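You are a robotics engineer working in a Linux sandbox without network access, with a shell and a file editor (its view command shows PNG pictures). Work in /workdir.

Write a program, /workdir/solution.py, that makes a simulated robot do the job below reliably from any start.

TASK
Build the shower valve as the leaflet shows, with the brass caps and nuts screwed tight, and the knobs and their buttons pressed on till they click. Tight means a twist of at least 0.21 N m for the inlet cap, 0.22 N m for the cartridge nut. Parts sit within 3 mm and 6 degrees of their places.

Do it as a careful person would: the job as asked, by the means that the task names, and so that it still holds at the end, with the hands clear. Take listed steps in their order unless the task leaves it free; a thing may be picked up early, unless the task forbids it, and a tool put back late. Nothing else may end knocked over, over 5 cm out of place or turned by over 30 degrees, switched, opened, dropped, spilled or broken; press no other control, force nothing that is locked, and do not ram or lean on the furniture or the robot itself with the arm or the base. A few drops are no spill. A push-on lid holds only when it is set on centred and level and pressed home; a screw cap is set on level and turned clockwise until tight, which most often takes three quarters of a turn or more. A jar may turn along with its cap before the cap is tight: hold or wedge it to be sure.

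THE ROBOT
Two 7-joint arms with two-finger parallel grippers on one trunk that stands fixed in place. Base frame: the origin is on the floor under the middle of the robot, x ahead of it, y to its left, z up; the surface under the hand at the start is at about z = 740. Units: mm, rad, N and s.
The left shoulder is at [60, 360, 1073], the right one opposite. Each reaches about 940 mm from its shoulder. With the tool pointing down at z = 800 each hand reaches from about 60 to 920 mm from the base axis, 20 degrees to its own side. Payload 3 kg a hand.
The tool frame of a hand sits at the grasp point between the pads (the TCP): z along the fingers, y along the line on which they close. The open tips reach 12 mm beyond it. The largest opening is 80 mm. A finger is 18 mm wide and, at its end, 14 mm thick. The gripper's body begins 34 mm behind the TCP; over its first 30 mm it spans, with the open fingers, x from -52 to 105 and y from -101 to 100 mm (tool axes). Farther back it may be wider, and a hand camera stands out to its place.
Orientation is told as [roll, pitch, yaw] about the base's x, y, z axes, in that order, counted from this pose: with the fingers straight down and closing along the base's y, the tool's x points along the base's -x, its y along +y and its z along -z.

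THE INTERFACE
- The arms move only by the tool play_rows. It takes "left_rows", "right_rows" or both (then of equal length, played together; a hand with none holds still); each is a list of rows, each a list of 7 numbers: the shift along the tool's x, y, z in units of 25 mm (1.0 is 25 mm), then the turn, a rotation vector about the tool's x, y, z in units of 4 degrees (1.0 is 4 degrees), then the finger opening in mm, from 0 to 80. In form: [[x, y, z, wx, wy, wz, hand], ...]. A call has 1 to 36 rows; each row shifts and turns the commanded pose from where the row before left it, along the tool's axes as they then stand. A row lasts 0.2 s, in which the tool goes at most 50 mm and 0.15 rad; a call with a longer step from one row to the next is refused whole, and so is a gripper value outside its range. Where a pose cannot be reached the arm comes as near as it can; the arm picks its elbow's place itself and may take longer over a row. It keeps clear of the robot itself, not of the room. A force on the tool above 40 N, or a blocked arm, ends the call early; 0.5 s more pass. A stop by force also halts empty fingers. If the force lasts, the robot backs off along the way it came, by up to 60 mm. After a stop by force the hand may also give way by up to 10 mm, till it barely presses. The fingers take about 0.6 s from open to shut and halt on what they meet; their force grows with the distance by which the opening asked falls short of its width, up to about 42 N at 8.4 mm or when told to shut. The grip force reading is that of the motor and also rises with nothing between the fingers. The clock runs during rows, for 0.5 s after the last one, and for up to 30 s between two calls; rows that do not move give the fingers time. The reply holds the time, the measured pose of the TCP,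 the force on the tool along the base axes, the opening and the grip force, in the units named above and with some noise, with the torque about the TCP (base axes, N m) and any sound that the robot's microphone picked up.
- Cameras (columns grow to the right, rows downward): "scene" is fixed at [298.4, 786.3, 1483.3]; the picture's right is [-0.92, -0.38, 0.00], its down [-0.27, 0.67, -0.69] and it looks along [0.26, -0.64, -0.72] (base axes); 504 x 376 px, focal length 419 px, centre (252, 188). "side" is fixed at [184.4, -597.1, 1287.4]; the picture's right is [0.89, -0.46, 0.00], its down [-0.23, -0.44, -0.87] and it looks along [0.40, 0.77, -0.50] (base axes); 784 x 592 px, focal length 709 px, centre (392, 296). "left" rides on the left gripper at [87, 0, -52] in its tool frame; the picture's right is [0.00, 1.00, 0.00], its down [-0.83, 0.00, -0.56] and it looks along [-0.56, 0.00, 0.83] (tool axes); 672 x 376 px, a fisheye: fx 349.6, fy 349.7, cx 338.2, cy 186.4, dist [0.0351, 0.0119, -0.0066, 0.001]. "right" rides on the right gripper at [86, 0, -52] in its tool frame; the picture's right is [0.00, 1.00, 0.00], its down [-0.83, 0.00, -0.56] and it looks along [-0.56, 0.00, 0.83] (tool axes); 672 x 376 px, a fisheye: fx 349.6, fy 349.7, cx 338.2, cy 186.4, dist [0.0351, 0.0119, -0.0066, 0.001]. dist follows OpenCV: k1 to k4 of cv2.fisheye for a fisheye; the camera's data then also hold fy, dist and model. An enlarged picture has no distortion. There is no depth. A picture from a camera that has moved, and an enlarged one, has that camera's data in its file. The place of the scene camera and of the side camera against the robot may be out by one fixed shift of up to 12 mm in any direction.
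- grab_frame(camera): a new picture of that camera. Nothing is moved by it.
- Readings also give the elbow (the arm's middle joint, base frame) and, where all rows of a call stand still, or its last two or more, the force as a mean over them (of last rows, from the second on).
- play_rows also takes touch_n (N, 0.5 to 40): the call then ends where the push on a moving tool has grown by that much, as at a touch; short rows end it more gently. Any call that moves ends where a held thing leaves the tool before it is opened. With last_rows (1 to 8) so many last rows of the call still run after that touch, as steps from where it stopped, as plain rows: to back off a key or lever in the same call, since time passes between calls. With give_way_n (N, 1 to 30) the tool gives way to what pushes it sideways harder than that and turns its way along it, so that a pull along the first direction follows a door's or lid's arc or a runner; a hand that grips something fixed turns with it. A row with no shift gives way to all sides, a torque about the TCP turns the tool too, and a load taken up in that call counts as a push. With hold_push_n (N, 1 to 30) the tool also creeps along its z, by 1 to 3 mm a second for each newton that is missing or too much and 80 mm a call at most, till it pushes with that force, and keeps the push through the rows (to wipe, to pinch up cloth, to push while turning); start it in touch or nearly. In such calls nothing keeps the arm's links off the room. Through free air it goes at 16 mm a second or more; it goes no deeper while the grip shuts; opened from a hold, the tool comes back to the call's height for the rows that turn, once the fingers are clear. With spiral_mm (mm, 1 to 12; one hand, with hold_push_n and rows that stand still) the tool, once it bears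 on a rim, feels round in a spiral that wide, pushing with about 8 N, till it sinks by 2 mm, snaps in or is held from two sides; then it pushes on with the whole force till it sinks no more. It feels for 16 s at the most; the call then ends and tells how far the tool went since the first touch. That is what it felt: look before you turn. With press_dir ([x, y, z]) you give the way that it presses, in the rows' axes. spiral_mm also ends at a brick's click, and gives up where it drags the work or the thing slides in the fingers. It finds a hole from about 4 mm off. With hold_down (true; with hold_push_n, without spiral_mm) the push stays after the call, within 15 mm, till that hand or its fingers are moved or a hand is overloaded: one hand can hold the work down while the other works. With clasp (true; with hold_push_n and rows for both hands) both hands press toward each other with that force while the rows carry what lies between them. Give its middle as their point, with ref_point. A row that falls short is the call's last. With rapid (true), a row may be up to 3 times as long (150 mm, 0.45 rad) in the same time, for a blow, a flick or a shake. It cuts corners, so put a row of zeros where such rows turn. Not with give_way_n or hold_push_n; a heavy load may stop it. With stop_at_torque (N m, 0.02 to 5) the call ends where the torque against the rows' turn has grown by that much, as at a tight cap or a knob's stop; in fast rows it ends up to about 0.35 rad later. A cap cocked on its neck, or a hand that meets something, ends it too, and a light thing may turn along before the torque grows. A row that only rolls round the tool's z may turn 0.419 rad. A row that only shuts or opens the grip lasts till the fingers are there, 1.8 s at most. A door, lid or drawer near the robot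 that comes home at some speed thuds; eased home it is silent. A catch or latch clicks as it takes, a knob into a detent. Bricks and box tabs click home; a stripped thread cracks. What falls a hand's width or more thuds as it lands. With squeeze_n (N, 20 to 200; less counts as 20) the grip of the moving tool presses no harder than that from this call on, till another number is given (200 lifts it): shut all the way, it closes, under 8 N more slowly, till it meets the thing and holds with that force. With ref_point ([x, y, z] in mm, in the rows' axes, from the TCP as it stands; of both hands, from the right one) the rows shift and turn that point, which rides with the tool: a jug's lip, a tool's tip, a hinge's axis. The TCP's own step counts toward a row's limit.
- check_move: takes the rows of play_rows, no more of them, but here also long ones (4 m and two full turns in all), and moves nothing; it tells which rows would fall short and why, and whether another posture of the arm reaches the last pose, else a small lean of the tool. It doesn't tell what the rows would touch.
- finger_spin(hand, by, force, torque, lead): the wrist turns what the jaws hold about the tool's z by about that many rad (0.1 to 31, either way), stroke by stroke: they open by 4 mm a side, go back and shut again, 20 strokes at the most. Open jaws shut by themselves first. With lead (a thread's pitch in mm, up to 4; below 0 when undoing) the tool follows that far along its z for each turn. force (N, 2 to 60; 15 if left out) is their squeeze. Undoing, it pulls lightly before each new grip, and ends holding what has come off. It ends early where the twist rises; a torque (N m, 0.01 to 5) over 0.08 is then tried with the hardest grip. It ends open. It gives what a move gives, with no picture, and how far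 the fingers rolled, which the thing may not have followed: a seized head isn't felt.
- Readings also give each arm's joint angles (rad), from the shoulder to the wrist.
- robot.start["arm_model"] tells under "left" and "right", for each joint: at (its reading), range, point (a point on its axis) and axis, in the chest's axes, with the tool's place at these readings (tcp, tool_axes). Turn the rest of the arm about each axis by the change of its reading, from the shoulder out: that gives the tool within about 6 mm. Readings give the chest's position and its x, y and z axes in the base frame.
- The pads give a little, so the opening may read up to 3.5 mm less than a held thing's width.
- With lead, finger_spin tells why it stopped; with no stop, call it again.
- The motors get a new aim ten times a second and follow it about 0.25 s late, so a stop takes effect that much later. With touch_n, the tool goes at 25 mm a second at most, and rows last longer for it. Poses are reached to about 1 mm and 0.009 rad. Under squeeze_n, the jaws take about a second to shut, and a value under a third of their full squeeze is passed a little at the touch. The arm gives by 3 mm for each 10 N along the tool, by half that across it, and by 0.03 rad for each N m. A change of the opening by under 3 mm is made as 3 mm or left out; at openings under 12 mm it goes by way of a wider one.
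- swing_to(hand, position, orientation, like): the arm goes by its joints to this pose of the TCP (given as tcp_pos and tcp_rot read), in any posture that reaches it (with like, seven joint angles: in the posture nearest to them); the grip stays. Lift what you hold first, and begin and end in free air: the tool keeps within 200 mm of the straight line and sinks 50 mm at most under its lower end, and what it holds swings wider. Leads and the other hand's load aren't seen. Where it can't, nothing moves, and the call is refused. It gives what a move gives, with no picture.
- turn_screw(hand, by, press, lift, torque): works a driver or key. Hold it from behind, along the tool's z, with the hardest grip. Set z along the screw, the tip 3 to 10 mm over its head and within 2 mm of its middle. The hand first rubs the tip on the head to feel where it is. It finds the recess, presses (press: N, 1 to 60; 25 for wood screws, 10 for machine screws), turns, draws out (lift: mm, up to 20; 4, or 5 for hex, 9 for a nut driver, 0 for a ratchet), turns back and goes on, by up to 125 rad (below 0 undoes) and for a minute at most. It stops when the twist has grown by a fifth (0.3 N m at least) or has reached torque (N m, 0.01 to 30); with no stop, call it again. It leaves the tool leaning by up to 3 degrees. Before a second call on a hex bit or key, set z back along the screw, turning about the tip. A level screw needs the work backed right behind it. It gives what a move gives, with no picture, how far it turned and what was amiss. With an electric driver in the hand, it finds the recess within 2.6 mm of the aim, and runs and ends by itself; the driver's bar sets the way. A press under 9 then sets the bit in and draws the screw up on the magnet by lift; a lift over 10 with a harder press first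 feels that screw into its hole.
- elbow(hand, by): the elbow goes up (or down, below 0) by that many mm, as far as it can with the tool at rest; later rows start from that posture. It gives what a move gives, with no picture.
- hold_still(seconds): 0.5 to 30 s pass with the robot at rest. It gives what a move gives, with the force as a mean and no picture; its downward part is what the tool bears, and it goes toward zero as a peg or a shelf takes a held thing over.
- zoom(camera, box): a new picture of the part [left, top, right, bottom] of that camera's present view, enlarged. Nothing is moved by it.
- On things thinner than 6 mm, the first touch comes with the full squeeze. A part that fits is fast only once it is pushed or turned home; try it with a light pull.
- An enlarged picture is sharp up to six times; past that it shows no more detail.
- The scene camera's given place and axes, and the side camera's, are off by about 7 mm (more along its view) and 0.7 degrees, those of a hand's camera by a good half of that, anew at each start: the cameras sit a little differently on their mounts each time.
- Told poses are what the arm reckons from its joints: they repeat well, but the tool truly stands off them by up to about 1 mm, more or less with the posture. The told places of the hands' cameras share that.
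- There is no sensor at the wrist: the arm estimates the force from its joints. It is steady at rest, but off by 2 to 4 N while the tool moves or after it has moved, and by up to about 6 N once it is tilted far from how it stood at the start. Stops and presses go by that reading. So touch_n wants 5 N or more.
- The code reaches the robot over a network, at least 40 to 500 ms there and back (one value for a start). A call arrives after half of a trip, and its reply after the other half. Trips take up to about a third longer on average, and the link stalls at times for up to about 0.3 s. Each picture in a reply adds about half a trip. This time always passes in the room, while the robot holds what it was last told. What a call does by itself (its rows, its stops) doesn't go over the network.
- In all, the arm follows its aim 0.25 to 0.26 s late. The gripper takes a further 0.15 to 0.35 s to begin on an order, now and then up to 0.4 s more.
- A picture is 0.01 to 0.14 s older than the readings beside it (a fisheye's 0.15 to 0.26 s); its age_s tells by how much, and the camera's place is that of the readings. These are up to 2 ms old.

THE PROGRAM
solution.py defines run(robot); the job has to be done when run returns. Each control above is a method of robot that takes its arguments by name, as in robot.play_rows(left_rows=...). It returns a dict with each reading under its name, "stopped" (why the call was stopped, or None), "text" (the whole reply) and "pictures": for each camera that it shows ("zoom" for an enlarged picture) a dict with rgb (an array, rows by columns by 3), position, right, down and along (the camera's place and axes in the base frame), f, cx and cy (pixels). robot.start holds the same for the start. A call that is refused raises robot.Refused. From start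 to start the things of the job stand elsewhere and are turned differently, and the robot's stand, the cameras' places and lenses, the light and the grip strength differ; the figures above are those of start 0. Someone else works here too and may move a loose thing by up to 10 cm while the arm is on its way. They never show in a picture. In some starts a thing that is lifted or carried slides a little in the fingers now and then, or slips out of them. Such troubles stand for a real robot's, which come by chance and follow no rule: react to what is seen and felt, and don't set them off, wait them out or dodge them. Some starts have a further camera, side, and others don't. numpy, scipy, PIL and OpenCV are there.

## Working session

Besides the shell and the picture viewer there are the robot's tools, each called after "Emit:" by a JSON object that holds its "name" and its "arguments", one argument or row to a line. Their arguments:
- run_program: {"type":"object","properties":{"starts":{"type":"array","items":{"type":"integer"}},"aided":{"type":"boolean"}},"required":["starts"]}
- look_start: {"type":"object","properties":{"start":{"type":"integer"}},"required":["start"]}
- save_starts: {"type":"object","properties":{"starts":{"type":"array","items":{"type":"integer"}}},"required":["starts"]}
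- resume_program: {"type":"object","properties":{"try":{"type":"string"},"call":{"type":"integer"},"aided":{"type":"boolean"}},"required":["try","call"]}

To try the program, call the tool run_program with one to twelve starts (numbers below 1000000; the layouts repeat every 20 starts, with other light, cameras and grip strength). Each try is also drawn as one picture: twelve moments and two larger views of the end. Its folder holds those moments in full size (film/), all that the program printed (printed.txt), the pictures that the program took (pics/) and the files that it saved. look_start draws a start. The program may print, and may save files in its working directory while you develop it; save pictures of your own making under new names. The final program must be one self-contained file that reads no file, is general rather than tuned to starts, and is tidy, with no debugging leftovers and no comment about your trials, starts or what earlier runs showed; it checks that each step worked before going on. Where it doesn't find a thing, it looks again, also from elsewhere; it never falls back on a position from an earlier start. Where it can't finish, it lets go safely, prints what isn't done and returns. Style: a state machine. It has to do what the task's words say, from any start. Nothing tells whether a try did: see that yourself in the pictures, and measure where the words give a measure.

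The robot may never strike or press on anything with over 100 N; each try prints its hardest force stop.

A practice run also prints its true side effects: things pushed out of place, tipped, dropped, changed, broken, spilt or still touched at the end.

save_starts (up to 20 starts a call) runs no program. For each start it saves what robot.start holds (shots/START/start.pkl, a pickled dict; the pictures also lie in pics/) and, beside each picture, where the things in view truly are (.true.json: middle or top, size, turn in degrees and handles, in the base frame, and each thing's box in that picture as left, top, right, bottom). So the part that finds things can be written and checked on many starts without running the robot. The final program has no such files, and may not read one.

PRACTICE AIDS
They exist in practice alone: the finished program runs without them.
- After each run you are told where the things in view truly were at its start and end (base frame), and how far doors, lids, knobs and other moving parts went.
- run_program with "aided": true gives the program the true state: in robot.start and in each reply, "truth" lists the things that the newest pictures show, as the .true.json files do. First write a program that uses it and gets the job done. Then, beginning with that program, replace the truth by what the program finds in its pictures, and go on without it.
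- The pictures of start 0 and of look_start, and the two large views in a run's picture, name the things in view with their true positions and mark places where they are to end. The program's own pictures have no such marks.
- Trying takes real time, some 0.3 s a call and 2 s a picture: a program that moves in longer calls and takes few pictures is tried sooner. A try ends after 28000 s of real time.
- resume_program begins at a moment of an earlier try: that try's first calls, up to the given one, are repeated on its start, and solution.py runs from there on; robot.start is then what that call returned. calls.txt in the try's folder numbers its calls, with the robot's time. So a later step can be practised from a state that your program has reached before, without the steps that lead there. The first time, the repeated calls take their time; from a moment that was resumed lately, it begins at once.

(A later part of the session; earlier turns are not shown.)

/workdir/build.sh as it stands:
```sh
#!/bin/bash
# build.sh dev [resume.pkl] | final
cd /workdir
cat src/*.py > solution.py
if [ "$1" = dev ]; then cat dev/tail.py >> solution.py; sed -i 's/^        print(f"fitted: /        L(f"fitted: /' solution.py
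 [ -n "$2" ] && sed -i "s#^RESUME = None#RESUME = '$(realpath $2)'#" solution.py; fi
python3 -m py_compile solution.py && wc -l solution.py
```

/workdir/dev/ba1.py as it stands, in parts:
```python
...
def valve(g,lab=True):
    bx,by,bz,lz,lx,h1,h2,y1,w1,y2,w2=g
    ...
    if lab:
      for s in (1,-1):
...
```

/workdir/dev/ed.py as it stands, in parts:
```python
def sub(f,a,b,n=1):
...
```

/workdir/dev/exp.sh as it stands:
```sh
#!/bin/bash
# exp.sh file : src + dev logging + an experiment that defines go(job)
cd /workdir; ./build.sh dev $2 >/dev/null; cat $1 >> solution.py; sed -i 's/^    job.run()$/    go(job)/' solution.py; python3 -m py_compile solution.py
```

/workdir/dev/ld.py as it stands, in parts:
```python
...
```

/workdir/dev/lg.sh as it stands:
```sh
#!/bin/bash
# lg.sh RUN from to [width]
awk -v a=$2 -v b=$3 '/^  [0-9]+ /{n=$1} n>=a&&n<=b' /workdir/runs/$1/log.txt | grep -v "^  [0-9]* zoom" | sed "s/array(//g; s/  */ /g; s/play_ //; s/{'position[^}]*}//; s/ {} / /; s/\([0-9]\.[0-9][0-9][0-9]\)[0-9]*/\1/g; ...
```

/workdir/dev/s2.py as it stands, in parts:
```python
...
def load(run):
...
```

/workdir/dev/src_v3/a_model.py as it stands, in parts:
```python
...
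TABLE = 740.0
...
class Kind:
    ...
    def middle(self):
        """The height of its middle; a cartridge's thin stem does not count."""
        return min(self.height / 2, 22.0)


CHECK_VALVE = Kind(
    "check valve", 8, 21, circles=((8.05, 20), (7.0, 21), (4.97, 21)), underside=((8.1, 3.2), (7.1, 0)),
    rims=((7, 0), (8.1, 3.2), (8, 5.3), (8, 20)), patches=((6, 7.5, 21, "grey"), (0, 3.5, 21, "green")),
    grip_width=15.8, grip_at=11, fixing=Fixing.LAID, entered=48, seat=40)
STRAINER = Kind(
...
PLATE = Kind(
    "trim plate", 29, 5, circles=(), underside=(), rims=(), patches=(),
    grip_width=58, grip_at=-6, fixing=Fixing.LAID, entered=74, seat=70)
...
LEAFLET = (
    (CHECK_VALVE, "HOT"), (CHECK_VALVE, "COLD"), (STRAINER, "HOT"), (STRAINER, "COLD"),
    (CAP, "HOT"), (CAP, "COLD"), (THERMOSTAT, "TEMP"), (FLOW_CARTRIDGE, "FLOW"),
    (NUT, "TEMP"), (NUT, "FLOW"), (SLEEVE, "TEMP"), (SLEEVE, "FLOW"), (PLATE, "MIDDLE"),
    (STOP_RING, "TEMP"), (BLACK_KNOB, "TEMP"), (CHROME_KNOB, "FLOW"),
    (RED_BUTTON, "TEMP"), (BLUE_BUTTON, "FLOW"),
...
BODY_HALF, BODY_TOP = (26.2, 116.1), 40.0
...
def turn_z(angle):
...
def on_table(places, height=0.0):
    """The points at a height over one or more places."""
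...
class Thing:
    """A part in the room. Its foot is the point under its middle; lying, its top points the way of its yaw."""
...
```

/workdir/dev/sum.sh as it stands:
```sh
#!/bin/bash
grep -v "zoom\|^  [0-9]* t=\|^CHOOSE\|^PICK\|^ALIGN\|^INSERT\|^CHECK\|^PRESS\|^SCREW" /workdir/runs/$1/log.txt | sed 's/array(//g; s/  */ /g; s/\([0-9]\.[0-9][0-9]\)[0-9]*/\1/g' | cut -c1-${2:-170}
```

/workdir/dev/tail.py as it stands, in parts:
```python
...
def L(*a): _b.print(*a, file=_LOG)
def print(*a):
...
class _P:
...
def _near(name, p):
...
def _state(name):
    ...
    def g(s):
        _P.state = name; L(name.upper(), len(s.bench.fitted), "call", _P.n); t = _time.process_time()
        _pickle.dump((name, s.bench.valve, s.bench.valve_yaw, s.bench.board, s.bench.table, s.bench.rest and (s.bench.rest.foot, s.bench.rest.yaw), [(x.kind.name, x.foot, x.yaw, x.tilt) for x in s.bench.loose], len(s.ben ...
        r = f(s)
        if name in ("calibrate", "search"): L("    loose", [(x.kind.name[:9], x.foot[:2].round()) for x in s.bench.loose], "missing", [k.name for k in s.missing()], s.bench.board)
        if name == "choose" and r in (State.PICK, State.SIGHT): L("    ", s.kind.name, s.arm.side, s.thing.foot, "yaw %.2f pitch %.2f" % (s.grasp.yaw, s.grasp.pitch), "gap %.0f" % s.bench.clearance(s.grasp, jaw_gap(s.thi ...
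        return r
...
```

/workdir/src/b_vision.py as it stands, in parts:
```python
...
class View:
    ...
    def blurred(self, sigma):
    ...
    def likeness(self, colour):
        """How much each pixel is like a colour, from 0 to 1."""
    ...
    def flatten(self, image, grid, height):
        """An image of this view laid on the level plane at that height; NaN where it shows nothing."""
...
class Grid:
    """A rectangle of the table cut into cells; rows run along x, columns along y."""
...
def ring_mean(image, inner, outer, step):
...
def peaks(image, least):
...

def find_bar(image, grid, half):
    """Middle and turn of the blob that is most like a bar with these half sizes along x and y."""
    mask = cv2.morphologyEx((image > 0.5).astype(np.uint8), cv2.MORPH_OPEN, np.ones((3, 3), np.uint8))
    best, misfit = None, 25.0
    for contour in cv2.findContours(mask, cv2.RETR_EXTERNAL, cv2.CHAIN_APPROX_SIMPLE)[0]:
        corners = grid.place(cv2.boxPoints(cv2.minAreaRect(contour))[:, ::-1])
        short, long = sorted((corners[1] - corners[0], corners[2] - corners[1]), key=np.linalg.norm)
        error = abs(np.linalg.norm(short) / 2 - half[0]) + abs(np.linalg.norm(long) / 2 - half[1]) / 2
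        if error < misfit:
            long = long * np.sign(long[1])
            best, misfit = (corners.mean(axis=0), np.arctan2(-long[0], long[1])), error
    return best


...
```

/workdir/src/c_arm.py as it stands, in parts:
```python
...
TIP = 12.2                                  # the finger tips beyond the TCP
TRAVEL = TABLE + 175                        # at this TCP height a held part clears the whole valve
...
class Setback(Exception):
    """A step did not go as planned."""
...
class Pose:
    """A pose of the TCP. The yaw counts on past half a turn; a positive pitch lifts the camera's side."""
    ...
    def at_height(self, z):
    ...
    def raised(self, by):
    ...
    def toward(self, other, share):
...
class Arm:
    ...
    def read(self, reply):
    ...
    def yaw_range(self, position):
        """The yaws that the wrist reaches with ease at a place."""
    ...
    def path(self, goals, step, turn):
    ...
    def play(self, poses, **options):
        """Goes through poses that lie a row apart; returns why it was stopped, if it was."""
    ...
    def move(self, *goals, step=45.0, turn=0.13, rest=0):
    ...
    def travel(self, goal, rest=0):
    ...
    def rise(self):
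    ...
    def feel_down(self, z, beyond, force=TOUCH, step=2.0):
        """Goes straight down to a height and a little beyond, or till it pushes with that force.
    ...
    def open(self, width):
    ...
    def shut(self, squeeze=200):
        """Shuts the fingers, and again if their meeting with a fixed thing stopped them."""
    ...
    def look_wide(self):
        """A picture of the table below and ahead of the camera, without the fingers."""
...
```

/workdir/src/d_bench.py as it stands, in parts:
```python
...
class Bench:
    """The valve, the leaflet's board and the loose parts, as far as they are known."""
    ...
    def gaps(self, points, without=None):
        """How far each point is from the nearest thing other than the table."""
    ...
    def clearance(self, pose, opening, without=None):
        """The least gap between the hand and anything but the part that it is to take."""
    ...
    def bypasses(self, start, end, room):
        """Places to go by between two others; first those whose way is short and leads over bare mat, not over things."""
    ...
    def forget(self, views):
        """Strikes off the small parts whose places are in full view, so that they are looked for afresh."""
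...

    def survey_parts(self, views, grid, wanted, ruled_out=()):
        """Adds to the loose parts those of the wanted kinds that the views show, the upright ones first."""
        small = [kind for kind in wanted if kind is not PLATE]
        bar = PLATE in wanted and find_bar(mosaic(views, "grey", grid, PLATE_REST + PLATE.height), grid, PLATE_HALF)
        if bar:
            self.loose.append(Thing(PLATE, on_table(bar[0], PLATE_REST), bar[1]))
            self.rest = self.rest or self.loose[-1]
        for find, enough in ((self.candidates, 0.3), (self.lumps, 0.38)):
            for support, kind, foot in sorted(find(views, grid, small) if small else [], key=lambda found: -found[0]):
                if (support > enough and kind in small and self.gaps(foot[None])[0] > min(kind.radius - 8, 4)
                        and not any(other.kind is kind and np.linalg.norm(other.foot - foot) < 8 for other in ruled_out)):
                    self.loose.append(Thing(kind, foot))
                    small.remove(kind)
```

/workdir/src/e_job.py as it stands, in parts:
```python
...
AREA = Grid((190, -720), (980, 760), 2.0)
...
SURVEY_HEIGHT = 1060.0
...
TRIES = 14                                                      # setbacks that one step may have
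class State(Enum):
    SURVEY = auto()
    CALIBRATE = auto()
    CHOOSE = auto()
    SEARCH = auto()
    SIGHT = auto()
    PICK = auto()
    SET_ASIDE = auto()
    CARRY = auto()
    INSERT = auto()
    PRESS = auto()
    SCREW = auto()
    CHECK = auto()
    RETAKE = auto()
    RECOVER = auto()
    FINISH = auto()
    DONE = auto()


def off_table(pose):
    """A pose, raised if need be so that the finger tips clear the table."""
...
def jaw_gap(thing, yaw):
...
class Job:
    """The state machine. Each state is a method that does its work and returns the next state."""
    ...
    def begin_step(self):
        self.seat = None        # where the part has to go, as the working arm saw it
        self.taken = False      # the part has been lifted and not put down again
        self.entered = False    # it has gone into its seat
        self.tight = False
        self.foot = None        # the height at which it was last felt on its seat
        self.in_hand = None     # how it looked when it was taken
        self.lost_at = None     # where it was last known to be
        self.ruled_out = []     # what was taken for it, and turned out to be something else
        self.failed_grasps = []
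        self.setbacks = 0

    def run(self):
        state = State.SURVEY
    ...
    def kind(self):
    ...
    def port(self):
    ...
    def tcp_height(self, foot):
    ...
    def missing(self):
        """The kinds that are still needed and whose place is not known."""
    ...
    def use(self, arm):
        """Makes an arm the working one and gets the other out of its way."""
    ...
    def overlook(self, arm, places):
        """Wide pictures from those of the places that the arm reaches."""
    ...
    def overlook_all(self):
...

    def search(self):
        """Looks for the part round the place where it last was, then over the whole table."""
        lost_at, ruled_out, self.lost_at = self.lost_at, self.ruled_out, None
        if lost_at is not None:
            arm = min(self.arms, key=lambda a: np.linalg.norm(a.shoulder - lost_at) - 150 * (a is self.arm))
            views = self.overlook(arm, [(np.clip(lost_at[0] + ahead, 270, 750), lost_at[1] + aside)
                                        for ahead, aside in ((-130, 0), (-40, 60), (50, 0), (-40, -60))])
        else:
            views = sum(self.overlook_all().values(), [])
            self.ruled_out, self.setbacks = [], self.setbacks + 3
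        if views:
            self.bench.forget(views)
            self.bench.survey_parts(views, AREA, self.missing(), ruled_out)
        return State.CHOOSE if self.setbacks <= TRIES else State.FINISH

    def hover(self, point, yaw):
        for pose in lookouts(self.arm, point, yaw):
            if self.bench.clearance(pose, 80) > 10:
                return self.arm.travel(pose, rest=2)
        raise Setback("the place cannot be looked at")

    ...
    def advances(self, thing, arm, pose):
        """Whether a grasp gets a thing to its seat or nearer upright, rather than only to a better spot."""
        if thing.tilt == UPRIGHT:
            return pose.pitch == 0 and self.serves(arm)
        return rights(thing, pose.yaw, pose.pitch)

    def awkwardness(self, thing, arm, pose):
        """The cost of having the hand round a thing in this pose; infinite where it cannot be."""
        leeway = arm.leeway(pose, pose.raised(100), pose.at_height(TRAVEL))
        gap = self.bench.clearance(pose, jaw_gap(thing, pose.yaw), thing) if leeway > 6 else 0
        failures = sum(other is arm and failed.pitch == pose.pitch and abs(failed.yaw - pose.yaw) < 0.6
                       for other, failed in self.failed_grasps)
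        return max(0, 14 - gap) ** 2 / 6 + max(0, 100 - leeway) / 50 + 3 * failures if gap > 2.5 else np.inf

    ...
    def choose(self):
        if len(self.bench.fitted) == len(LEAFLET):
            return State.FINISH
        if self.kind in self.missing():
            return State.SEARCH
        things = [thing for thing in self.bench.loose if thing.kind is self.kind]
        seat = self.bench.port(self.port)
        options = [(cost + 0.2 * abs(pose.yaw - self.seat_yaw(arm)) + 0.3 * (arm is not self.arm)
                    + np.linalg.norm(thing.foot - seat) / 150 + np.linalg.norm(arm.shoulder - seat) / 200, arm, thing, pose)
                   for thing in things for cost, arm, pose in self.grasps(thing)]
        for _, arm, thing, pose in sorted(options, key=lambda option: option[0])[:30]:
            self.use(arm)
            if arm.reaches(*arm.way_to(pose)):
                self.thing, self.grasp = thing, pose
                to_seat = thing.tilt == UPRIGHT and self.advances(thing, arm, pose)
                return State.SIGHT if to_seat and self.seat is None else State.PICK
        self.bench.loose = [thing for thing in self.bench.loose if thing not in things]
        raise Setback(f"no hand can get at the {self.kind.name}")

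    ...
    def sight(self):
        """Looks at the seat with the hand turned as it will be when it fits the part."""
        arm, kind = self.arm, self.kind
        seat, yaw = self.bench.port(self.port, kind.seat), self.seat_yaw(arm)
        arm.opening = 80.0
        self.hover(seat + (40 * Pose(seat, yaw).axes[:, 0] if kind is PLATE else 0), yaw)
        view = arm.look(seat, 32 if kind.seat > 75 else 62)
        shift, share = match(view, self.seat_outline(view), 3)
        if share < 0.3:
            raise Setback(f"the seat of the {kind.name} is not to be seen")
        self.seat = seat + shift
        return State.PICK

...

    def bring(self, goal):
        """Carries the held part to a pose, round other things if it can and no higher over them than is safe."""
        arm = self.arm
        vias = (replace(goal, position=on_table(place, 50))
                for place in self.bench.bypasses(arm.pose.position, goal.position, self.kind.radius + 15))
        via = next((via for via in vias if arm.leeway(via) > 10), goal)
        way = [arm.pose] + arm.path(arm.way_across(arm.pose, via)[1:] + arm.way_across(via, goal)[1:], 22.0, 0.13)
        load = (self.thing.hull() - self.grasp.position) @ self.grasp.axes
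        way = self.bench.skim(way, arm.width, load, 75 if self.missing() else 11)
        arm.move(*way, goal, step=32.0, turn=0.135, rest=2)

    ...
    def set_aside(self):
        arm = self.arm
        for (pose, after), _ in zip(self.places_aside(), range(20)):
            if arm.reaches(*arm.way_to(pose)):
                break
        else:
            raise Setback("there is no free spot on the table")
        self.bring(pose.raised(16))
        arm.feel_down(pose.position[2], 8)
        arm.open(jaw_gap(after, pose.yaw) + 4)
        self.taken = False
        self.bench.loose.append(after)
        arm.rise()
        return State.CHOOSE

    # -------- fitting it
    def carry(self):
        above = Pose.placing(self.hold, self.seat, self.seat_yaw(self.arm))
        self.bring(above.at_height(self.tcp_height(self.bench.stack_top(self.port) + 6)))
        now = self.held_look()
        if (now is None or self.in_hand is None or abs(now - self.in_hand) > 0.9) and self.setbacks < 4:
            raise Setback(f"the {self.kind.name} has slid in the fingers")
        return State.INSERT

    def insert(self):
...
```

```bash
cd /workdir; dev/sum.sh 042_start49 150 | sed -n '/left the tool/,/fitted: gauze/p;/sleeve has slid/,/fitted: chrome sleeve/p' | grep -v "^ loose\|^SIGHT\|match\|^CARRY\|^RECOVER"; grep -B4 "sleeve has slid" runs/042_start49/log.txt | grep held | cut -c1-140; dev/lg.sh 042_start49 229 229; dev/lg.sh 042_start49 605 616 150;  dev/lg.sh 042_start50 165 185 260
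```

```text
PRINT CARRY: the right arm was stopped: stopped in row 17 (right hand): the held thing left the tool; the commanded pose is now the measured one
SEARCH 3 call 231
 gauze strainer right [ 558.2 -240.2 740. ] yaw 1.57 pitch 0.00 gap 13 cpu 0.4
 recognise gauze strainer ([ 560.09, -240.47, 740. ]), np.float64(-0.02), 3.1) truth-found ([-0.09, 0.47, -0.5 ]), 180, 27.0, [740.0, 755.0])
PRINT PICK: the gauze strainer has to be taken in another way
 gauze strainer right [ 560.09 -240.47 740. ] yaw 2.34 pitch -0.58 gap 10 cpu 0.3
 recognise gauze strainer ([ 560.34, -240.33, 740. ]), np.float64(-0.01), 3.1) truth-found ([-0.34, 0.33, -0.5 ]), 180, 27.0, [740.0, 755.0])
SET_ASIDE 3 call 253
 gauze strainer right [ 722. -412. 740.] yaw 1.96 pitch -0.58 gap 11 cpu 0.1
 recognise gauze strainer ([ 727.64, -405.67, 740. ]), np.float64(5.09), 1.6) truth-found ([-0.64, 0.67, -0.2 ]), 91, 22.0, [738.0, 764.0])
SET_ASIDE 3 call 265
 gauze strainer right [ 750. -412. 740.] yaw 1.60 pitch 0.00 gap 15 cpu 0.2
 recognise gauze strainer ([ 746.59, -409.28, 740. ]), np.float64(5.52), 0.0) truth-found ([-0.59, 0.28, -0.5 ]), 0, 46.0, [740.0, 755.0])
 held gauze strainer 0.60 truth-exp ([-0.51, 0.3 , 0.5 ]), 0, 46.0, [740.0, 755.0])
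 held gauze strainer 0.80 truth-exp ([-0.62, 0.46, 0.6 ]), 0, 45.0, [807.0, 822.0])
PRINT fitted: gauze strainer on COLD
PRINT CARRY: the chrome sleeve has slid in the fingers
SET_ASIDE 10 call 605
 chrome sleeve left [722. -20. 740.] yaw -1.47 pitch 0.00 gap 22 cpu 0.7
 recognise chrome sleeve ([719.16, -7.39, 740. ]), np.float64(-1.68), 1.6) truth-found ([-0.16, 0.39, 0. ]), 90, -6.0, [731.0, 799.0])
PRINT PICK: the chrome sleeve has to be taken in another way
 chrome sleeve right [ 576.4 -354. 740. ] yaw 1.57 pitch 0.00 gap 63 cpu 0.4
 recognise chrome sleeve ([ 577.04, -353.34, 740. ]), np.float64(-0.0), 0.0) truth-found ([-0.04, -0.66, 0. ]), 0, 65.0, [740.0, 780.0])
 held chrome sleeve 0.20 truth-exp ([-0.23, -0.64, 0. ]), 0, 65.0, [740.0, 780.0])
 held chrome sleeve 0.20 truth-exp ([-0.73, 0.24, 0.1 ]), 0, 65.0, [842.0, 882.0])
PRINT fitted: chrome sleeve on TEMP
    held chrome sleeve -6.000000000000003 truth-exp (array([-0.66, 19.29, -7.1 ]), 50, 44.0, [815.0, 895.0])
 229 r n=22 p=[570.1,-154.8,807.7] r=[0.0,0.004,1.575] F=[-1.8,0.7,-1.4] Tz=-0.11 w=0.0 g=30.6 q=[0.6,0.5,-0.2,2.2,0.2,0.5,-1.3] row 17 (right hand): the held thing left the tool 
PRINT CARRY: the right arm was stopped: stopped in row 17 (right hand): the held thing left the tool; the commanded pose is now the measured one
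RECOVER 3 call 229
 held chrome sleeve -6.000 truth-exp ([-0.66,19.29,-7.1 ]),50,44.0,[815.0,895.0])
PRINT CARRY: the chrome sleeve has slid in the fingers
RECOVER 10 call 605
SET_ASIDE 10 call 605
 607 l n=15 p=[722.4,-20.8,787.9] r=[0.004,0.005,-1.726] F=[0.1,1.2,1.3] Tz=-0.02 w=42.3 g=40.7 q=[0.5,1.1,0.0,1.1,-0.0,0.9,-1.2] 
 608 l n=12 {touch_n: 8.0} p=[722.1,-21.6,786.4] r=[0.006,0.007,-1.726] F=[-0.7,0.3,1.5] Tz=0.09 w=42.3 g=40.8 q=[0.5,1.1,0.0,1.1,-0.0,0.9,-1.2] row 5
 609 l n=12 {touch_n: 8.0} p=[722.6,-21.0,785.8] r=[0.0,0.0,-1.726] F=[-1.3,1.1,-1.0] Tz=0.05 w=42.3 g=40.8 q=[0.5,1.1,0.0,1.1,-0.0,0.9,-1.2] row 5 (l
 610 l n=1 p=[722.1,-20.5,786.0] r=[0.002,0.0,-1.726] F=[-1.3,0.9,-1.3] Tz=0.05 w=67.2 g=0.0 q=[0.5,1.1,0.0,1.1,-0.0,0.9,-1.2] 
 611 l n=6 p=[722.3,-19.7,914.6] r=[0.0,0.0,-1.726] F=[-1.4,1.3,-1.9] Tz=0.14 w=67.2 g=0.0 q=[0.5,0.9,0.0,1.2,-0.0,1.1,-1.2] 
 612 swing l n=0  p=[722.4,-20.0,914.8] r=[0.0,0.0,-1.726] F=[-1.9,1.2,-1.8] Tz=0.09 w=67.2 g=0.1 q=[0.5,0.9,0.0,1.2,-0.0,1.1,-1.2] 
CHOOSE 10 call 612
 chrome sleeve left [722. -20. 740.] yaw -1.47 pitch 0.00 gap 22 cpu 0.7
SIGHT 10 call 613
 614 l n=8 p=[579.6,-5.4,923.2] r=[0.0,-0.002,-1.571] F=[0.2,-1.4,-0.6] Tz=0.13 w=80.1 g=0.2 q=[0.6,0.4,0.0,1.9,-0.0,0.8,-0.9] 
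 match [-0.18 -0.05 0. ] 0.947
PICK 10 call 615
 616 l n=8 p=[725.8,-61.0,902.8] r=[0.0,0.0,-1.468] F=[-0.2,-0.1,0.3] Tz=0.1 w=63.0 g=0.1 q=[0.6,1.0,0.0,0.9,-0.0,1.2,-0.9] 
 165 swing r n=0  p=[413.3,-20.3,914.9] r=[0.002,-0.258,0.722] F=[-0.2,-0.4,-0.2] Tz=0.05 w=33.7 g=0.1 q=[0.5,0.0,0.3,2.6,-0.1,0.3,0.1] 
CHOOSE 1 call 165
 check valve right [414. -20. 740.] yaw 0.72 pitch 0.00 gap 17 cpu 0.5
SIGHT 1 call 166
 167 r n=12 p=[530.0,-56.7,923.1] r=[0.004,0.0,1.566] F=[0.1,0.1,0.1] Tz=0.05 w=80.0 g=0.1 q=[0.3,0.2,0.3,2.2,-0.1,0.7,-0.9] 
 match [0.05 0.06 0. ] 0.910
PICK 1 call 168
 169 r n=12 p=[445.3,7.3,893.5] r=[0.006,-0.002,0.721] F=[1.1,0.4,0.6] Tz=0.1 w=30.1 g=0.1 q=[0.5,0.2,0.2,2.3,-0.1,0.6,0.1] 
 recognise check valve ([414.1 ,-19.17,740. ]),np.float64(0.2),0.0) truth-found ([-0.1 ,-0.83,-0.5 ]),0,-28.0,[740.0,761.0])
 171 r n=3 p=[413.7,-19.0,833.9] r=[0.004,-0.002,0.723] F=[1.4,-1.1,-0.3] Tz=0.12 w=30.1 g=0.0 q=[0.5,0.3,0.2,2.4,-0.1,0.4,0.1] 
 172 r n=18 {touch_n: 8.0} p=[414.3,-19.4,763.4] r=[0.004,-0.002,0.723] F=[-0.1,1.1,-0.2] Tz=0.16 w=30.1 g=0.0 q=[0.6,0.5,0.1,2.4,-0.2,0.3,0.2] 
 173 r n=1 {squeeze_n: 200} p=[414.2,-19.3,763.4] r=[0.004,-0.002,0.723] F=[0.0,1.0,-0.2] Tz=0.17 w=14.6 g=34.6 q=[0.6,0.5,0.1,2.4,-0.2,0.3,0.2] 
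 held check valve 5.386e-15 truth-exp ([-0.19,-0.76,0.5 ]),0,-28.0,[740.0,761.0])
CARRY 1 call 174
 175 r n=17 p=[530.2,-97.6,825.7] r=[-0.002,0.0,1.567] F=[-0.2,0.4,-0.3] Tz=0.07 w=14.6 g=34.7 q=[0.1,0.4,0.4,2.3,-0.3,0.5,-0.8] 
 held check valve 5.337e-15 truth-exp ([-0.23,-0.41,0.2 ]),0,20.0,[802.0,823.0])
INSERT 1 call 176
 177 r n=13 {touch_n: 8.0} p=[530.2,-97.4,804.3] r=[-0.004,0.0,1.567] F=[0.5,-0.2,6.6] Tz=0.24 w=14.6 g=35.0 q=[0.1,0.5,0.3,2.2,-0.3,0.5,-0.8] 
CHECK 1 call 177
 178 r n=1 p=[530.2,-97.4,804.3] r=[-0.004,-0.002,1.566] F=[1.0,0.3,4.3] Tz=0.22 w=14.6 g=34.8 q=[0.1,0.5,0.3,2.2,-0.3,0.5,-0.8] 
 179 r n=1 p=[530.3,-97.4,804.3] r=[-0.002,0.0,1.566] F=[0.7,-0.2,0.3] Tz=0.24 w=24.6 g=0.0 q=[0.1,0.5,0.3,2.2,-0.3,0.5,-0.8] 
 180 r n=2 p=[530.1,-97.7,824.2] r=[-0.002,0.0,1.566] F=[0.8,0.9,-0.5] Tz=0.04 w=24.6 g=0.1 q=[0.1,0.4,0.4,2.3,-0.3,0.5,-0.8] 
 181 r n=1 p=[529.9,-97.7,824.1] r=[-0.002,0.0,1.566] F=[0.9,0.9,-0.4] Tz=0.04 w=24.6 g=0.0 q=[0.1,0.4,0.4,2.3,-0.3,0.5,-0.8] 
 182 r n=1 p=[529.9,-97.8,824.1] r=[-0.002,0.0,1.566] F=[0.9,0.8,-0.4] Tz=0.04 w=0.0 g=27.1 q=[0.1,0.4,0.4,2.3,-0.3,0.5,-0.8] 
 183 r n=11 {touch_n: 8.0} p=[530.3,-97.9,813.2] r=[-0.002,0.0,1.566] F=[0.4,-0.1,0.1] Tz=0.1 w=0.0 g=27.4 q=[0.1,0.5,0.4,2.2,-0.3,0.5,-0.8] row 9 (right hand): TOUCH 
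 184 r n=5 p=[529.5,-98.1,914.8] r=[-0.002,0.0,1.566] F=[0.5,-1.2,-0.8] Tz=0.08 w=0.0 g=27.0 q=[0.0,0.2,0.5,2.3,-0.2,0.7,-0.9] 
 185 swing r n=0  p=[530.0,-97.8,915.1] r=[0.0,-0.002,1.569] F=[0.0,-0.1,0.3] Tz=0.07 w=0.0 g=27.2 q=[0.5,0.2,0.0,2.3,0.0,0.7,-1.1] 
PRINT fitted: check valve on COLD
CHOOSE 2 call 185
```

```bash
cd /workdir/dev; cat > p1.py <<'E'
from ld import *
K={k.name:k for k,_ in LEAFLET}
def bench(f):
    b=Bench(); _, b.valve, b.valve_yaw, b.board, b.table, rest, loose, n, cal, _ = pickle.load(open(f,'rb'))
    b.rest = rest and Thing(PLATE,*rest); b.loose=[Thing(K[k],*x) for k,*x in loose]; b.fitted=list(LEAFLET[:n]); return b,n
if __name__=='__main__':
  R=[]
  for run in sys.argv[1:]:
    seen=set()
    for f in sorted(glob.glob(f'/workdir/runs/{run}/s0*.pkl')):
        b,n=bench(f)
        if n in seen or n>=18 or n==12: continue
        seen.add(n); k,port=LEAFLET[n]; seat=b.port(port); T=[t for t in b.loose if t.kind is k]
        if not T: continue
        t=min(T,key=lambda t:np.linalg.norm(t.foot-seat)); b.loose.remove(t); t0=time.time()
        via=b.bypasses(t.foot,seat,k.radius+15)[0]; dt=time.time()-t0; W=[t.foot,*np.reshape(via,(-1,3)),seat]; L=V=O=0
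        for p,q in zip(W,W[1:]):
            P=np.linspace(p,q,200); l=np.linalg.norm(q-p); on=(np.abs((P-b.valve)@turn_z(b.valve_yaw))[:,:2]<np.array([45,137])+k.radius).all(1)
            L+=l; V+=l*on.mean(); O+=l*((b.gaps(P)<k.radius+5)&~on).mean()
        R.append((V-45-k.radius,O,L,np.linalg.norm(t.foot-seat),dt))
  R=np.array(R); print(len(R),'mean excess over valve, over others, length, straight, dt',R.mean(0),'90%',np.percentile(R,90,axis=0))
E
python3 p1.py 042_start46 042_start48 042_start49 042_start50 041_start44 041_start45 041_start47
```

```text
119 mean excess over valve, over others, length, straight, dt [ 11.5    6.47 298.17 246.12   0.01] 90% [ 31.57   6.97 489.17 392.76   0.01]
```

```bash
cd /workdir && cp -r src dev/src_v4 && python3 - <<'E'
import sys; sys.path.insert(0,'dev')
from ed import sub
sub('B','''def find_bar(image, grid, half):''','''def changes(before, after, grid, height):
    """The cells of a level plane where a view shows something, other than mat, that an earlier one did not."""
    old, new = (view.flatten(view.blurred(1.0), grid, height) for view in (before, after))
    near = np.ones((5, 5), np.uint8)
    change = np.linalg.norm(new - np.clip(new, cv2.erode(old, near), cv2.dilate(old, near)), axis=2)
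    return np.isfinite(old[..., 0]) & (change > 0.1) & (after.flatten(after.likeness("mat"), grid, height) < 0.5)


def find_bar(image, grid, half):''')
sub('D','''    def survey_parts(self''','''    def intruder(self, before, after, kind):
        """The middle and the extent of a part that has come to lie on or against the valve between two views."""
        grid = Grid(self.valve[:2] - (100, 190), self.valve[:2] + (100, 190), 0.5)
        changed = changes(before, after, grid, BODY_TOP)
        share, cells = ring_mean(changed.astype(np.float32), 0, kind.radius, grid.step), grid.place(np.argwhere(changed))
        for cell in sorted(peaks(share, 0.2), key=lambda cell: -share[tuple(cell)]):
            place = grid.place(cell)
            ray = np.linspace(after.position, 1.2 * on_table(place, BODY_TOP) - 0.2 * after.position, 400)
            free = np.minimum(self.gaps(ray), ray[:, 2] - TABLE) > 0.8 * min(kind.radius, kind.middle)
            middle = ray[free.argmin()]
            if all(np.hypot(*(thing.foot - middle)[:2]) > thing.kind.radius + 5 for thing in self.loose):
                return middle, (cells - place)[np.linalg.norm(cells - place, axis=1) < kind.bulk + 3]
        return None

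    def survey_parts(self''')
sub('A','''        return min(self.height / 2, 22.0)
''','''        return min(self.height / 2, 22.0)

    @property
    def bulk(self):
        """How far it reaches from its middle, whichever way it lies."""
        return np.hypot(self.radius, self.middle)
''')
sub('J','''    SEARCH = auto()
''','''    SEARCH_NEAR = auto()
    SEARCH_VALVE = auto()
    SEARCH_ALL = auto()
''')
sub('J','''    SET_ASIDE = auto()
''','''    RESCUE = auto()
    SET_ASIDE = auto()
''')
sub('J','''        self.lost_at = None     # where it was last known to be
''','''        self.lost_at = None     # where it was last known to be
        self.backdrop = None    # an arm and its picture of the valve before the part was brought
''')
sub('J','''        self.setbacks = 0

''','''        self.slides = 0
        self.setbacks = 0

''')
s=open('src/e_job.py').read()
a=s.index('    def search(self):'); b=s.index('    def hover(self')
s=s[:a]+'''    def resurvey(self, views):
        if views:
            self.bench.forget(views)
            self.bench.survey_parts(views, AREA, self.missing(), self.ruled_out)

    def search_near(self):
        """Looks for the part round the place where it last was."""
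        place, self.lost_at = self.lost_at, None
        arm = min(self.arms, key=lambda a: np.linalg.norm(a.shoulder - place) - 150 * (a is self.arm))
        self.resurvey(self.overlook(arm, [(np.clip(place[0] + ahead, 270, 750), place[1] + aside)
                                          for ahead, aside in ((-130, 0), (-40, 60), (50, 0), (-40, -60))]))
        return State.CHOOSE

    def search_valve(self):
        """Looks whether the part has fallen on the valve, and plans a grasp that suits whichever way it lies."""
        if self.backdrop is None:
            return State.SEARCH_ALL
        (arm, before), kind = self.backdrop, self.kind
        self.use(arm)
        found = self.bench.intruder(before, self.overview(), kind)
        if found is None:
            return State.SEARCH_ALL
        (middle, extent), options = found, []
        self.thing = Thing(kind, middle - [0, 0, kind.bulk])
        for yaw in np.linspace(*arm.yaw_range(middle), 25):
            width = max(2 * kind.radius, np.ptp(extent @ turn_z(yaw)[:2, 1]))
            for lift in range(0, int(kind.middle) + 6, 2):
                pose = off_table(Pose(middle + [0, 0, TIP - 6 + lift], yaw))
                cost = self.awkwardness(self.thing, arm, pose, (min(80.0, width + 14), kind.grip_width)) / 8
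                options.append((cost + lift / 2 + width / 3, pose, width))
        cost, self.grasp, width = min(options, key=lambda option: option[0])
        arm.opening = min(80.0, width + 14)
        return State.RESCUE if cost < np.inf else State.SEARCH_ALL

    def search_all(self):
        self.resurvey(sum(self.overlook_all().values(), []))
        self.ruled_out, self.setbacks = [], self.setbacks + 3
        return State.CHOOSE if self.setbacks <= TRIES else State.FINISH

    def overview(self):
        """A wide picture of the valve round the present port, always taken from the same place."""
        arm = self.arm
        arm.opening = 80.0
        self.hover(self.bench.port(self.port, 160) + [0, 55 * arm.sign, 0], self.bench.valve_yaw - arm.sign * np.pi / 2)
        return arm.look_wide()

'''+s[b:]
open('src/e_job.py','w').write(s)
sub('J','''            return State.SEARCH
''','''            return State.SEARCH_VALVE if self.lost_at is None else State.SEARCH_NEAR
''')
sub('J','''    def awkwardness(self, thing, arm, pose):
        """The cost of having the hand round a thing in this pose; infinite where it cannot be."""
        leeway = arm.leeway(pose, pose.raised(100), pose.at_height(TRAVEL))
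        gap = self.bench.clearance(pose, jaw_gap(thing, pose.yaw), thing) if leeway > 6 else 0
''','''    def awkwardness(self, thing, arm, pose, openings=()):
        """The cost of having the hand round a thing in this pose; infinite where it cannot be."""
        leeway = arm.leeway(pose, pose.raised(100), pose.at_height(TRAVEL))
        if leeway < 6:
            return np.inf
        gap = min(self.bench.clearance(pose, opening, thing) for opening in openings or [jaw_gap(thing, pose.yaw)])
''')
sub('J','''        arm.opening = 80.0
        self.hover(seat + (40''','''        self.backdrop = self.backdrop or (arm, self.overview())
        arm.opening = 80.0
        self.hover(seat + (40''')
sub('J','''    def bring(self, goal):''','''    def rescue(self):
        """Takes the part off the valve, to put it on the mat where it can be seen how it lies."""
        arm = self.arm
        self.failed_grasps.append((arm, self.grasp))
        self.lost_at = self.thing.foot
        arm.travel(self.grasp.raised(self.kind.bulk + 20))
        arm.feel_down(self.grasp.position[2], 0)
        arm.shut()
        if arm.width < 5:
            raise Setback(f"the fingers did not find the {self.kind.name} on the valve")
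        self.taken, self.grasp, self.failed_grasps, self.ruled_out = True, arm.measured, [], []
        return State.SET_ASIDE

    def bring(self, goal):''')
sub('J','arm.feel_down(pose.position[2], 8)','arm.feel_down(pose.position[2], self.kind.bulk)')
sub('J','''        if (now is None or self.in_hand is None or abs(now - self.in_hand) > 0.9) and self.setbacks < 4:
            raise''','''        if (now is None or self.in_hand is None or abs(now - self.in_hand) > 0.9) and self.slides < 3:
            self.slides += 1
            raise''')
sub('J','''        arm.rise()
        arm.travel(arm.home)
        return State.DONE''','''        arm.rise()
        arm.move(arm.pose.at_height(SURVEY_HEIGHT))
        return State.DONE''')
sub('dev/tail.py','if name in ("calibrate", "search"): L(','if name in ("calibrate", "search_near", "search_all"): L(')
sub('dev/tail.py','''        return r
    setattr''','''        if name == "search_valve" and r is State.RESCUE: L("    rescue at", (s.thing.foot + [0, 0, s.kind.bulk] - s.bench.port(s.port)), "yaw %.2f z %.0f opening %.0f" % (s.grasp.yaw, s.grasp.position[2], s.arm.opening), "truth-found", _near(s.kind.name, s.thing.foot + [0, 0, s.kind.bulk]))
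        return r
    setattr''')
E
cat > dev/x5.py <<'E'

def go(job):
    """The whole job, but the hand lets go of some parts near the valve."""
    import random
    rnd = random.Random(int(sum(_P.job.arm.robot.start["right_tcp_pos"]) * 10) + SEED); done = set(); carry = Job.carry
    def dropping_carry(s):
        n = len(s.bench.fitted)
        if n in done or n not in STEPS: return carry(s)
        done.add(n); a = s.arm; d = rnd.choice(DIST)
        def dropping(*goals, step, turn, rest):
            poses = a.path(goals, step, turn)
            k = next(i for i, p in enumerate(poses) if np.hypot(*(p.position - s.seat)[:2]) < d)
            lo, hi = poses[max(k - 1, 0)], poses[k]
            at = min((lo.toward(hi, f) for f in np.linspace(0, 1, 11)), key=lambda p: abs(np.hypot(*(p.position - s.seat)[:2]) - d))
            a.play(poses[:k] + [at, at]); a.open(a.width + 10); a.play([a.pose.raised(40)]); a.shut()
            L("    dropped", s.kind.name, "at", (at.position - s.seat) @ turn_z(s.bench.valve_yaw), "foot %.0f" % (at.position[2] - s.tcp_height(0))); raise Setback("practice drop")
        a.move = dropping
        try: return carry(s)
        finally: del a.move
    Job.carry = dropping_carry
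    job.run()
SEED, DIST, STEPS = 0, (20, 28, 36, 44, 52), (1, 2, 5, 7, 8, 11, 13, 15, 16)
E
dev/exp.sh dev/x5.py
```

```text
(no output)
```

Emit:
{"name": "run_program", "arguments": {
  "starts": [51,52,53],
  "aided": true
}}

```text
start 51: the program crashed; ended at 0 s after 0 calls; force stops 0; side effects: none; picture: runs/043_start51/film.png
truly, at the start (base frame, mm): check valve middle [403.0, 172.0, 750.0], turned 122.0 degrees; gauze strainer middle [410.0, -162.0, 747.0], turned 31.0 degrees; check valve middle [414.0, -260.0, 750.0], turned 91.0 degrees; gauze strainer middle [589.0, -268.0, 747.0], turned -33.0 degrees; thermostat cartridge middle [575.0, -352.0, 772.0], turned -46.0 degrees; chrome sleeve middle [526.0, 148.0, 760.0], turned 121.0 degrees; flow cartridge middle [428.0, 275.0, 772.0], turned -85.0 degrees; chrome sleeve middle [490.0, -444.0, 760.0], turned -38.0 degrees; trim plate middle [715.0, 150.0, 754.0], turned -90.0 degrees; stop ring middle [646.0, -385.0, 745.0], turned 12.0 degrees; inlet cap middle [630.0, 206.0, 753.0], turned -69.0 degrees; inlet cap middle [482.0, -61.0, 753.0], turned -138.0 degrees; cartridge nut middle [511.0, 351.0, 748.0], turned -52.0 degrees; black knob middle [676.0, -50.0, 753.0], turned 78.0 degrees; red knob button middle [396.0, -483.0, 748.0], turned 95.0 degrees; cartridge nut middle [729.0, -135.0, 748.0], turned -8.0 degrees
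truly, at the end (base frame, mm): check valve middle [403.0, 172.0, 750.0], turned 122.0 degrees; gauze strainer middle [410.0, -162.0, 747.0], turned 31.0 degrees; check valve middle [414.0, -260.0, 750.0], turned 91.0 degrees; gauze strainer middle [589.0, -268.0, 747.0], turned -33.0 degrees; thermostat cartridge middle [575.0, -352.0, 772.0], turned -46.0 degrees; chrome sleeve middle [526.0, 148.0, 760.0], turned 121.0 degrees; flow cartridge middle [428.0, 275.0, 772.0], turned -85.0 degrees; chrome sleeve middle [490.0, -444.0, 760.0], turned -38.0 degrees; trim plate middle [715.0, 150.0, 754.0], turned -90.0 degrees; stop ring middle [646.0, -385.0, 745.0], turned 12.0 degrees; inlet cap middle [630.0, 206.0, 753.0], turned -69.0 degrees; inlet cap middle [482.0, -61.0, 753.0], turned -138.0 degrees; cartridge nut middle [511.0, 351.0, 748.0], turned -52.0 degrees; black knob middle [676.0, -50.0, 753.0], turned 78.0 degrees; red knob button middle [396.0, -483.0, 748.0], turned 95.0 degrees; cartridge nut middle [729.0, -135.0, 748.0], turned -8.0 degrees
Traceback (most recent call last):
  File "solution.py", line 1681, in run
    go(job)
    ~~^^^^^
  File "solution.py", line 1703, in go
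    go(job)
    ~~^^^^^
  File "solution.py", line 1703, in go
    go(job)
    ~~^^^^^
  File "solution.py", line 1703, in go
    go(job)
    ~~^^^^^
  File "solution.py", line 1687, in go
    rnd = random.Random(int(sum(_P.job.arm.robot.start["right_tcp_pos"]) * 10) + SEED); done = set(); carry = Job.carry
RecursionError: maximum recursion depth exceeded

start 52: the program crashed; ended at 0 s after 0 calls; force stops 0; side effects: none; picture: runs/043_start52/film.png
truly, at the start (base frame, mm): check valve middle [643.0, 250.0, 750.0], turned 56.0 degrees; gauze strainer middle [537.0, 119.0, 747.0], turned 10.0 degrees; check valve middle [363.0, -25.0, 750.0], turned 93.0 degrees; gauze strainer middle [395.0, -156.0, 747.0], turned -88.0 degrees; thermostat cartridge middle [333.0, -70.0, 772.0], turned 64.0 degrees; chrome sleeve middle [368.0, 146.0, 760.0], turned -161.0 degrees; flow cartridge middle [332.0, 14.0, 772.0], turned 3.0 degrees; chrome sleeve middle [354.0, -295.0, 760.0], turned -59.0 degrees; trim plate middle [615.0, 100.0, 754.0], turned -90.0 degrees; stop ring middle [566.0, -295.0, 745.0], turned -83.0 degrees; inlet cap middle [391.0, 75.0, 753.0], turned -115.0 degrees; inlet cap middle [662.0, -403.0, 753.0], turned -110.0 degrees; cartridge nut middle [480.0, 108.0, 748.0], turned -133.0 degrees; black knob middle [373.0, 267.0, 753.0], turned -99.0 degrees; red knob button middle [475.0, -525.0, 748.0], turned 15.0 degrees; cartridge nut middle [567.0, -486.0, 748.0], turned -178.0 degrees
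truly, at the end (base frame, mm): check valve middle [643.0, 250.0, 750.0], turned 56.0 degrees; gauze strainer middle [537.0, 119.0, 747.0], turned 10.0 degrees; check valve middle [363.0, -25.0, 750.0], turned 93.0 degrees; gauze strainer middle [395.0, -156.0, 747.0], turned -88.0 degrees; thermostat cartridge middle [333.0, -70.0, 772.0], turned 64.0 degrees; chrome sleeve middle [368.0, 146.0, 760.0], turned -161.0 degrees; flow cartridge middle [332.0, 14.0, 772.0], turned 3.0 degrees; chrome sleeve middle [354.0, -295.0, 760.0], turned -59.0 degrees; trim plate middle [615.0, 100.0, 754.0], turned -90.0 degrees; stop ring middle [566.0, -295.0, 745.0], turned -83.0 degrees; inlet cap middle [391.0, 75.0, 753.0], turned -115.0 degrees; inlet cap middle [662.0, -403.0, 753.0], turned -110.0 degrees; cartridge nut middle [480.0, 108.0, 748.0], turned -133.0 degrees; black knob middle [373.0, 267.0, 753.0], turned -99.0 degrees; red knob button middle [475.0, -525.0, 748.0], turned 15.0 degrees; cartridge nut middle [567.0, -486.0, 748.0], turned -178.0 degrees
Traceback (most recent call last):
  File "solution.py", line 1681, in run
    go(job)
    ~~^^^^^
  File "solution.py", line 1703, in go
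    go(job)
    ~~^^^^^
  File "solution.py", line 1703, in go
    go(job)
    ~~^^^^^
  File "solution.py", line 1703, in go
    go(job)
    ~~^^^^^
  File "solution.py", line 1687, in go
    rnd = random.Random(int(sum(_P.job.arm.robot.start["right_tcp_pos"]) * 10) + SEED); done = set(); carry = Job.carry
RecursionError: maximum recursion depth exceeded

start 53: the program crashed; ended at 0 s after 0 calls; force stops 0; side effects: none; picture: runs/043_start53/film.png
truly, at the start (base frame, mm): check valve middle [624.0, 459.0, 750.0], turned -163.0 degrees; gauze strainer middle [518.0, 366.0, 747.0], turned 54.0 degrees; check valve middle [469.0, 49.0, 750.0], turned -82.0 degrees; gauze strainer middle [493.0, -286.0, 747.0], turned 43.0 degrees; thermostat cartridge middle [697.0, 83.0, 772.0], turned 173.0 degrees; chrome sleeve middle [497.0, 288.0, 760.0], turned 45.0 degrees; flow cartridge middle [566.0, 538.0, 772.0], turned -4.0 degrees; chrome sleeve middle [543.0, -204.0, 760.0], turned 38.0 degrees; trim plate middle [715.0, 300.0, 754.0], turned -90.0 degrees; stop ring middle [523.0, -109.0, 745.0], turned -32.0 degrees; inlet cap middle [621.0, 294.0, 753.0], turned -109.0 degrees; inlet cap middle [442.0, -202.0, 753.0], turned -171.0 degrees; cartridge nut middle [502.0, 137.0, 748.0], turned -14.0 degrees; black knob middle [424.0, -6.0, 753.0], turned -159.0 degrees; red knob button middle [583.0, -302.0, 748.0], turned -174.0 degrees; cartridge nut middle [671.0, -240.0, 748.0], turned 53.0 degrees
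truly, at the end (base frame, mm): check valve middle [624.0, 459.0, 750.0], turned -163.0 degrees; gauze strainer middle [518.0, 366.0, 747.0], turned 54.0 degrees; check valve middle [469.0, 49.0, 750.0], turned -82.0 degrees; gauze strainer middle [493.0, -286.0, 747.0], turned 43.0 degrees; thermostat cartridge middle [697.0, 83.0, 772.0], turned 173.0 degrees; chrome sleeve middle [497.0, 288.0, 760.0], turned 45.0 degrees; flow cartridge middle [566.0, 538.0, 772.0], turned -4.0 degrees; chrome sleeve middle [543.0, -204.0, 760.0], turned 38.0 degrees; trim plate middle [715.0, 300.0, 754.0], turned -90.0 degrees; stop ring middle [523.0, -109.0, 745.0], turned -32.0 degrees; inlet cap middle [621.0, 294.0, 753.0], turned -109.0 degrees; inlet cap middle [442.0, -202.0, 753.0], turned -171.0 degrees; cartridge nut middle [502.0, 137.0, 748.0], turned -14.0 degrees; black knob middle [424.0, -6.0, 753.0], turned -159.0 degrees; red knob button middle [583.0, -302.0, 748.0], turned -174.0 degrees; cartridge nut middle [671.0, -240.0, 748.0], turned 53.0 degrees
Traceback (most recent call last):
  File "solution.py", line 1681, in run
    go(job)
    ~~^^^^^
  File "solution.py", line 1703, in go
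    go(job)
    ~~^^^^^
  File "solution.py", line 1703, in go
    go(job)
    ~~^^^^^
  File "solution.py", line 1703, in go
    go(job)
    ~~^^^^^
  File "solution.py", line 1687, in go
    rnd = random.Random(int(sum(_P.job.arm.robot.start["right_tcp_pos"]) * 10) + SEED); done = set(); carry = Job.carry
RecursionError: maximum recursion depth exceeded
```

```bash
cd /workdir && sed -i 's/^    job.run()$/    Job.run(job)/' dev/x5.py && dev/exp.sh dev/x5.py && tail -4 solution.py
```

```text
        finally: del a.move
    Job.carry = dropping_carry
    Job.run(job)
SEED, DIST, STEPS = 0, (20, 28, 36, 44, 52), (1, 2, 5, 7, 8, 11, 13, 15, 16)
```

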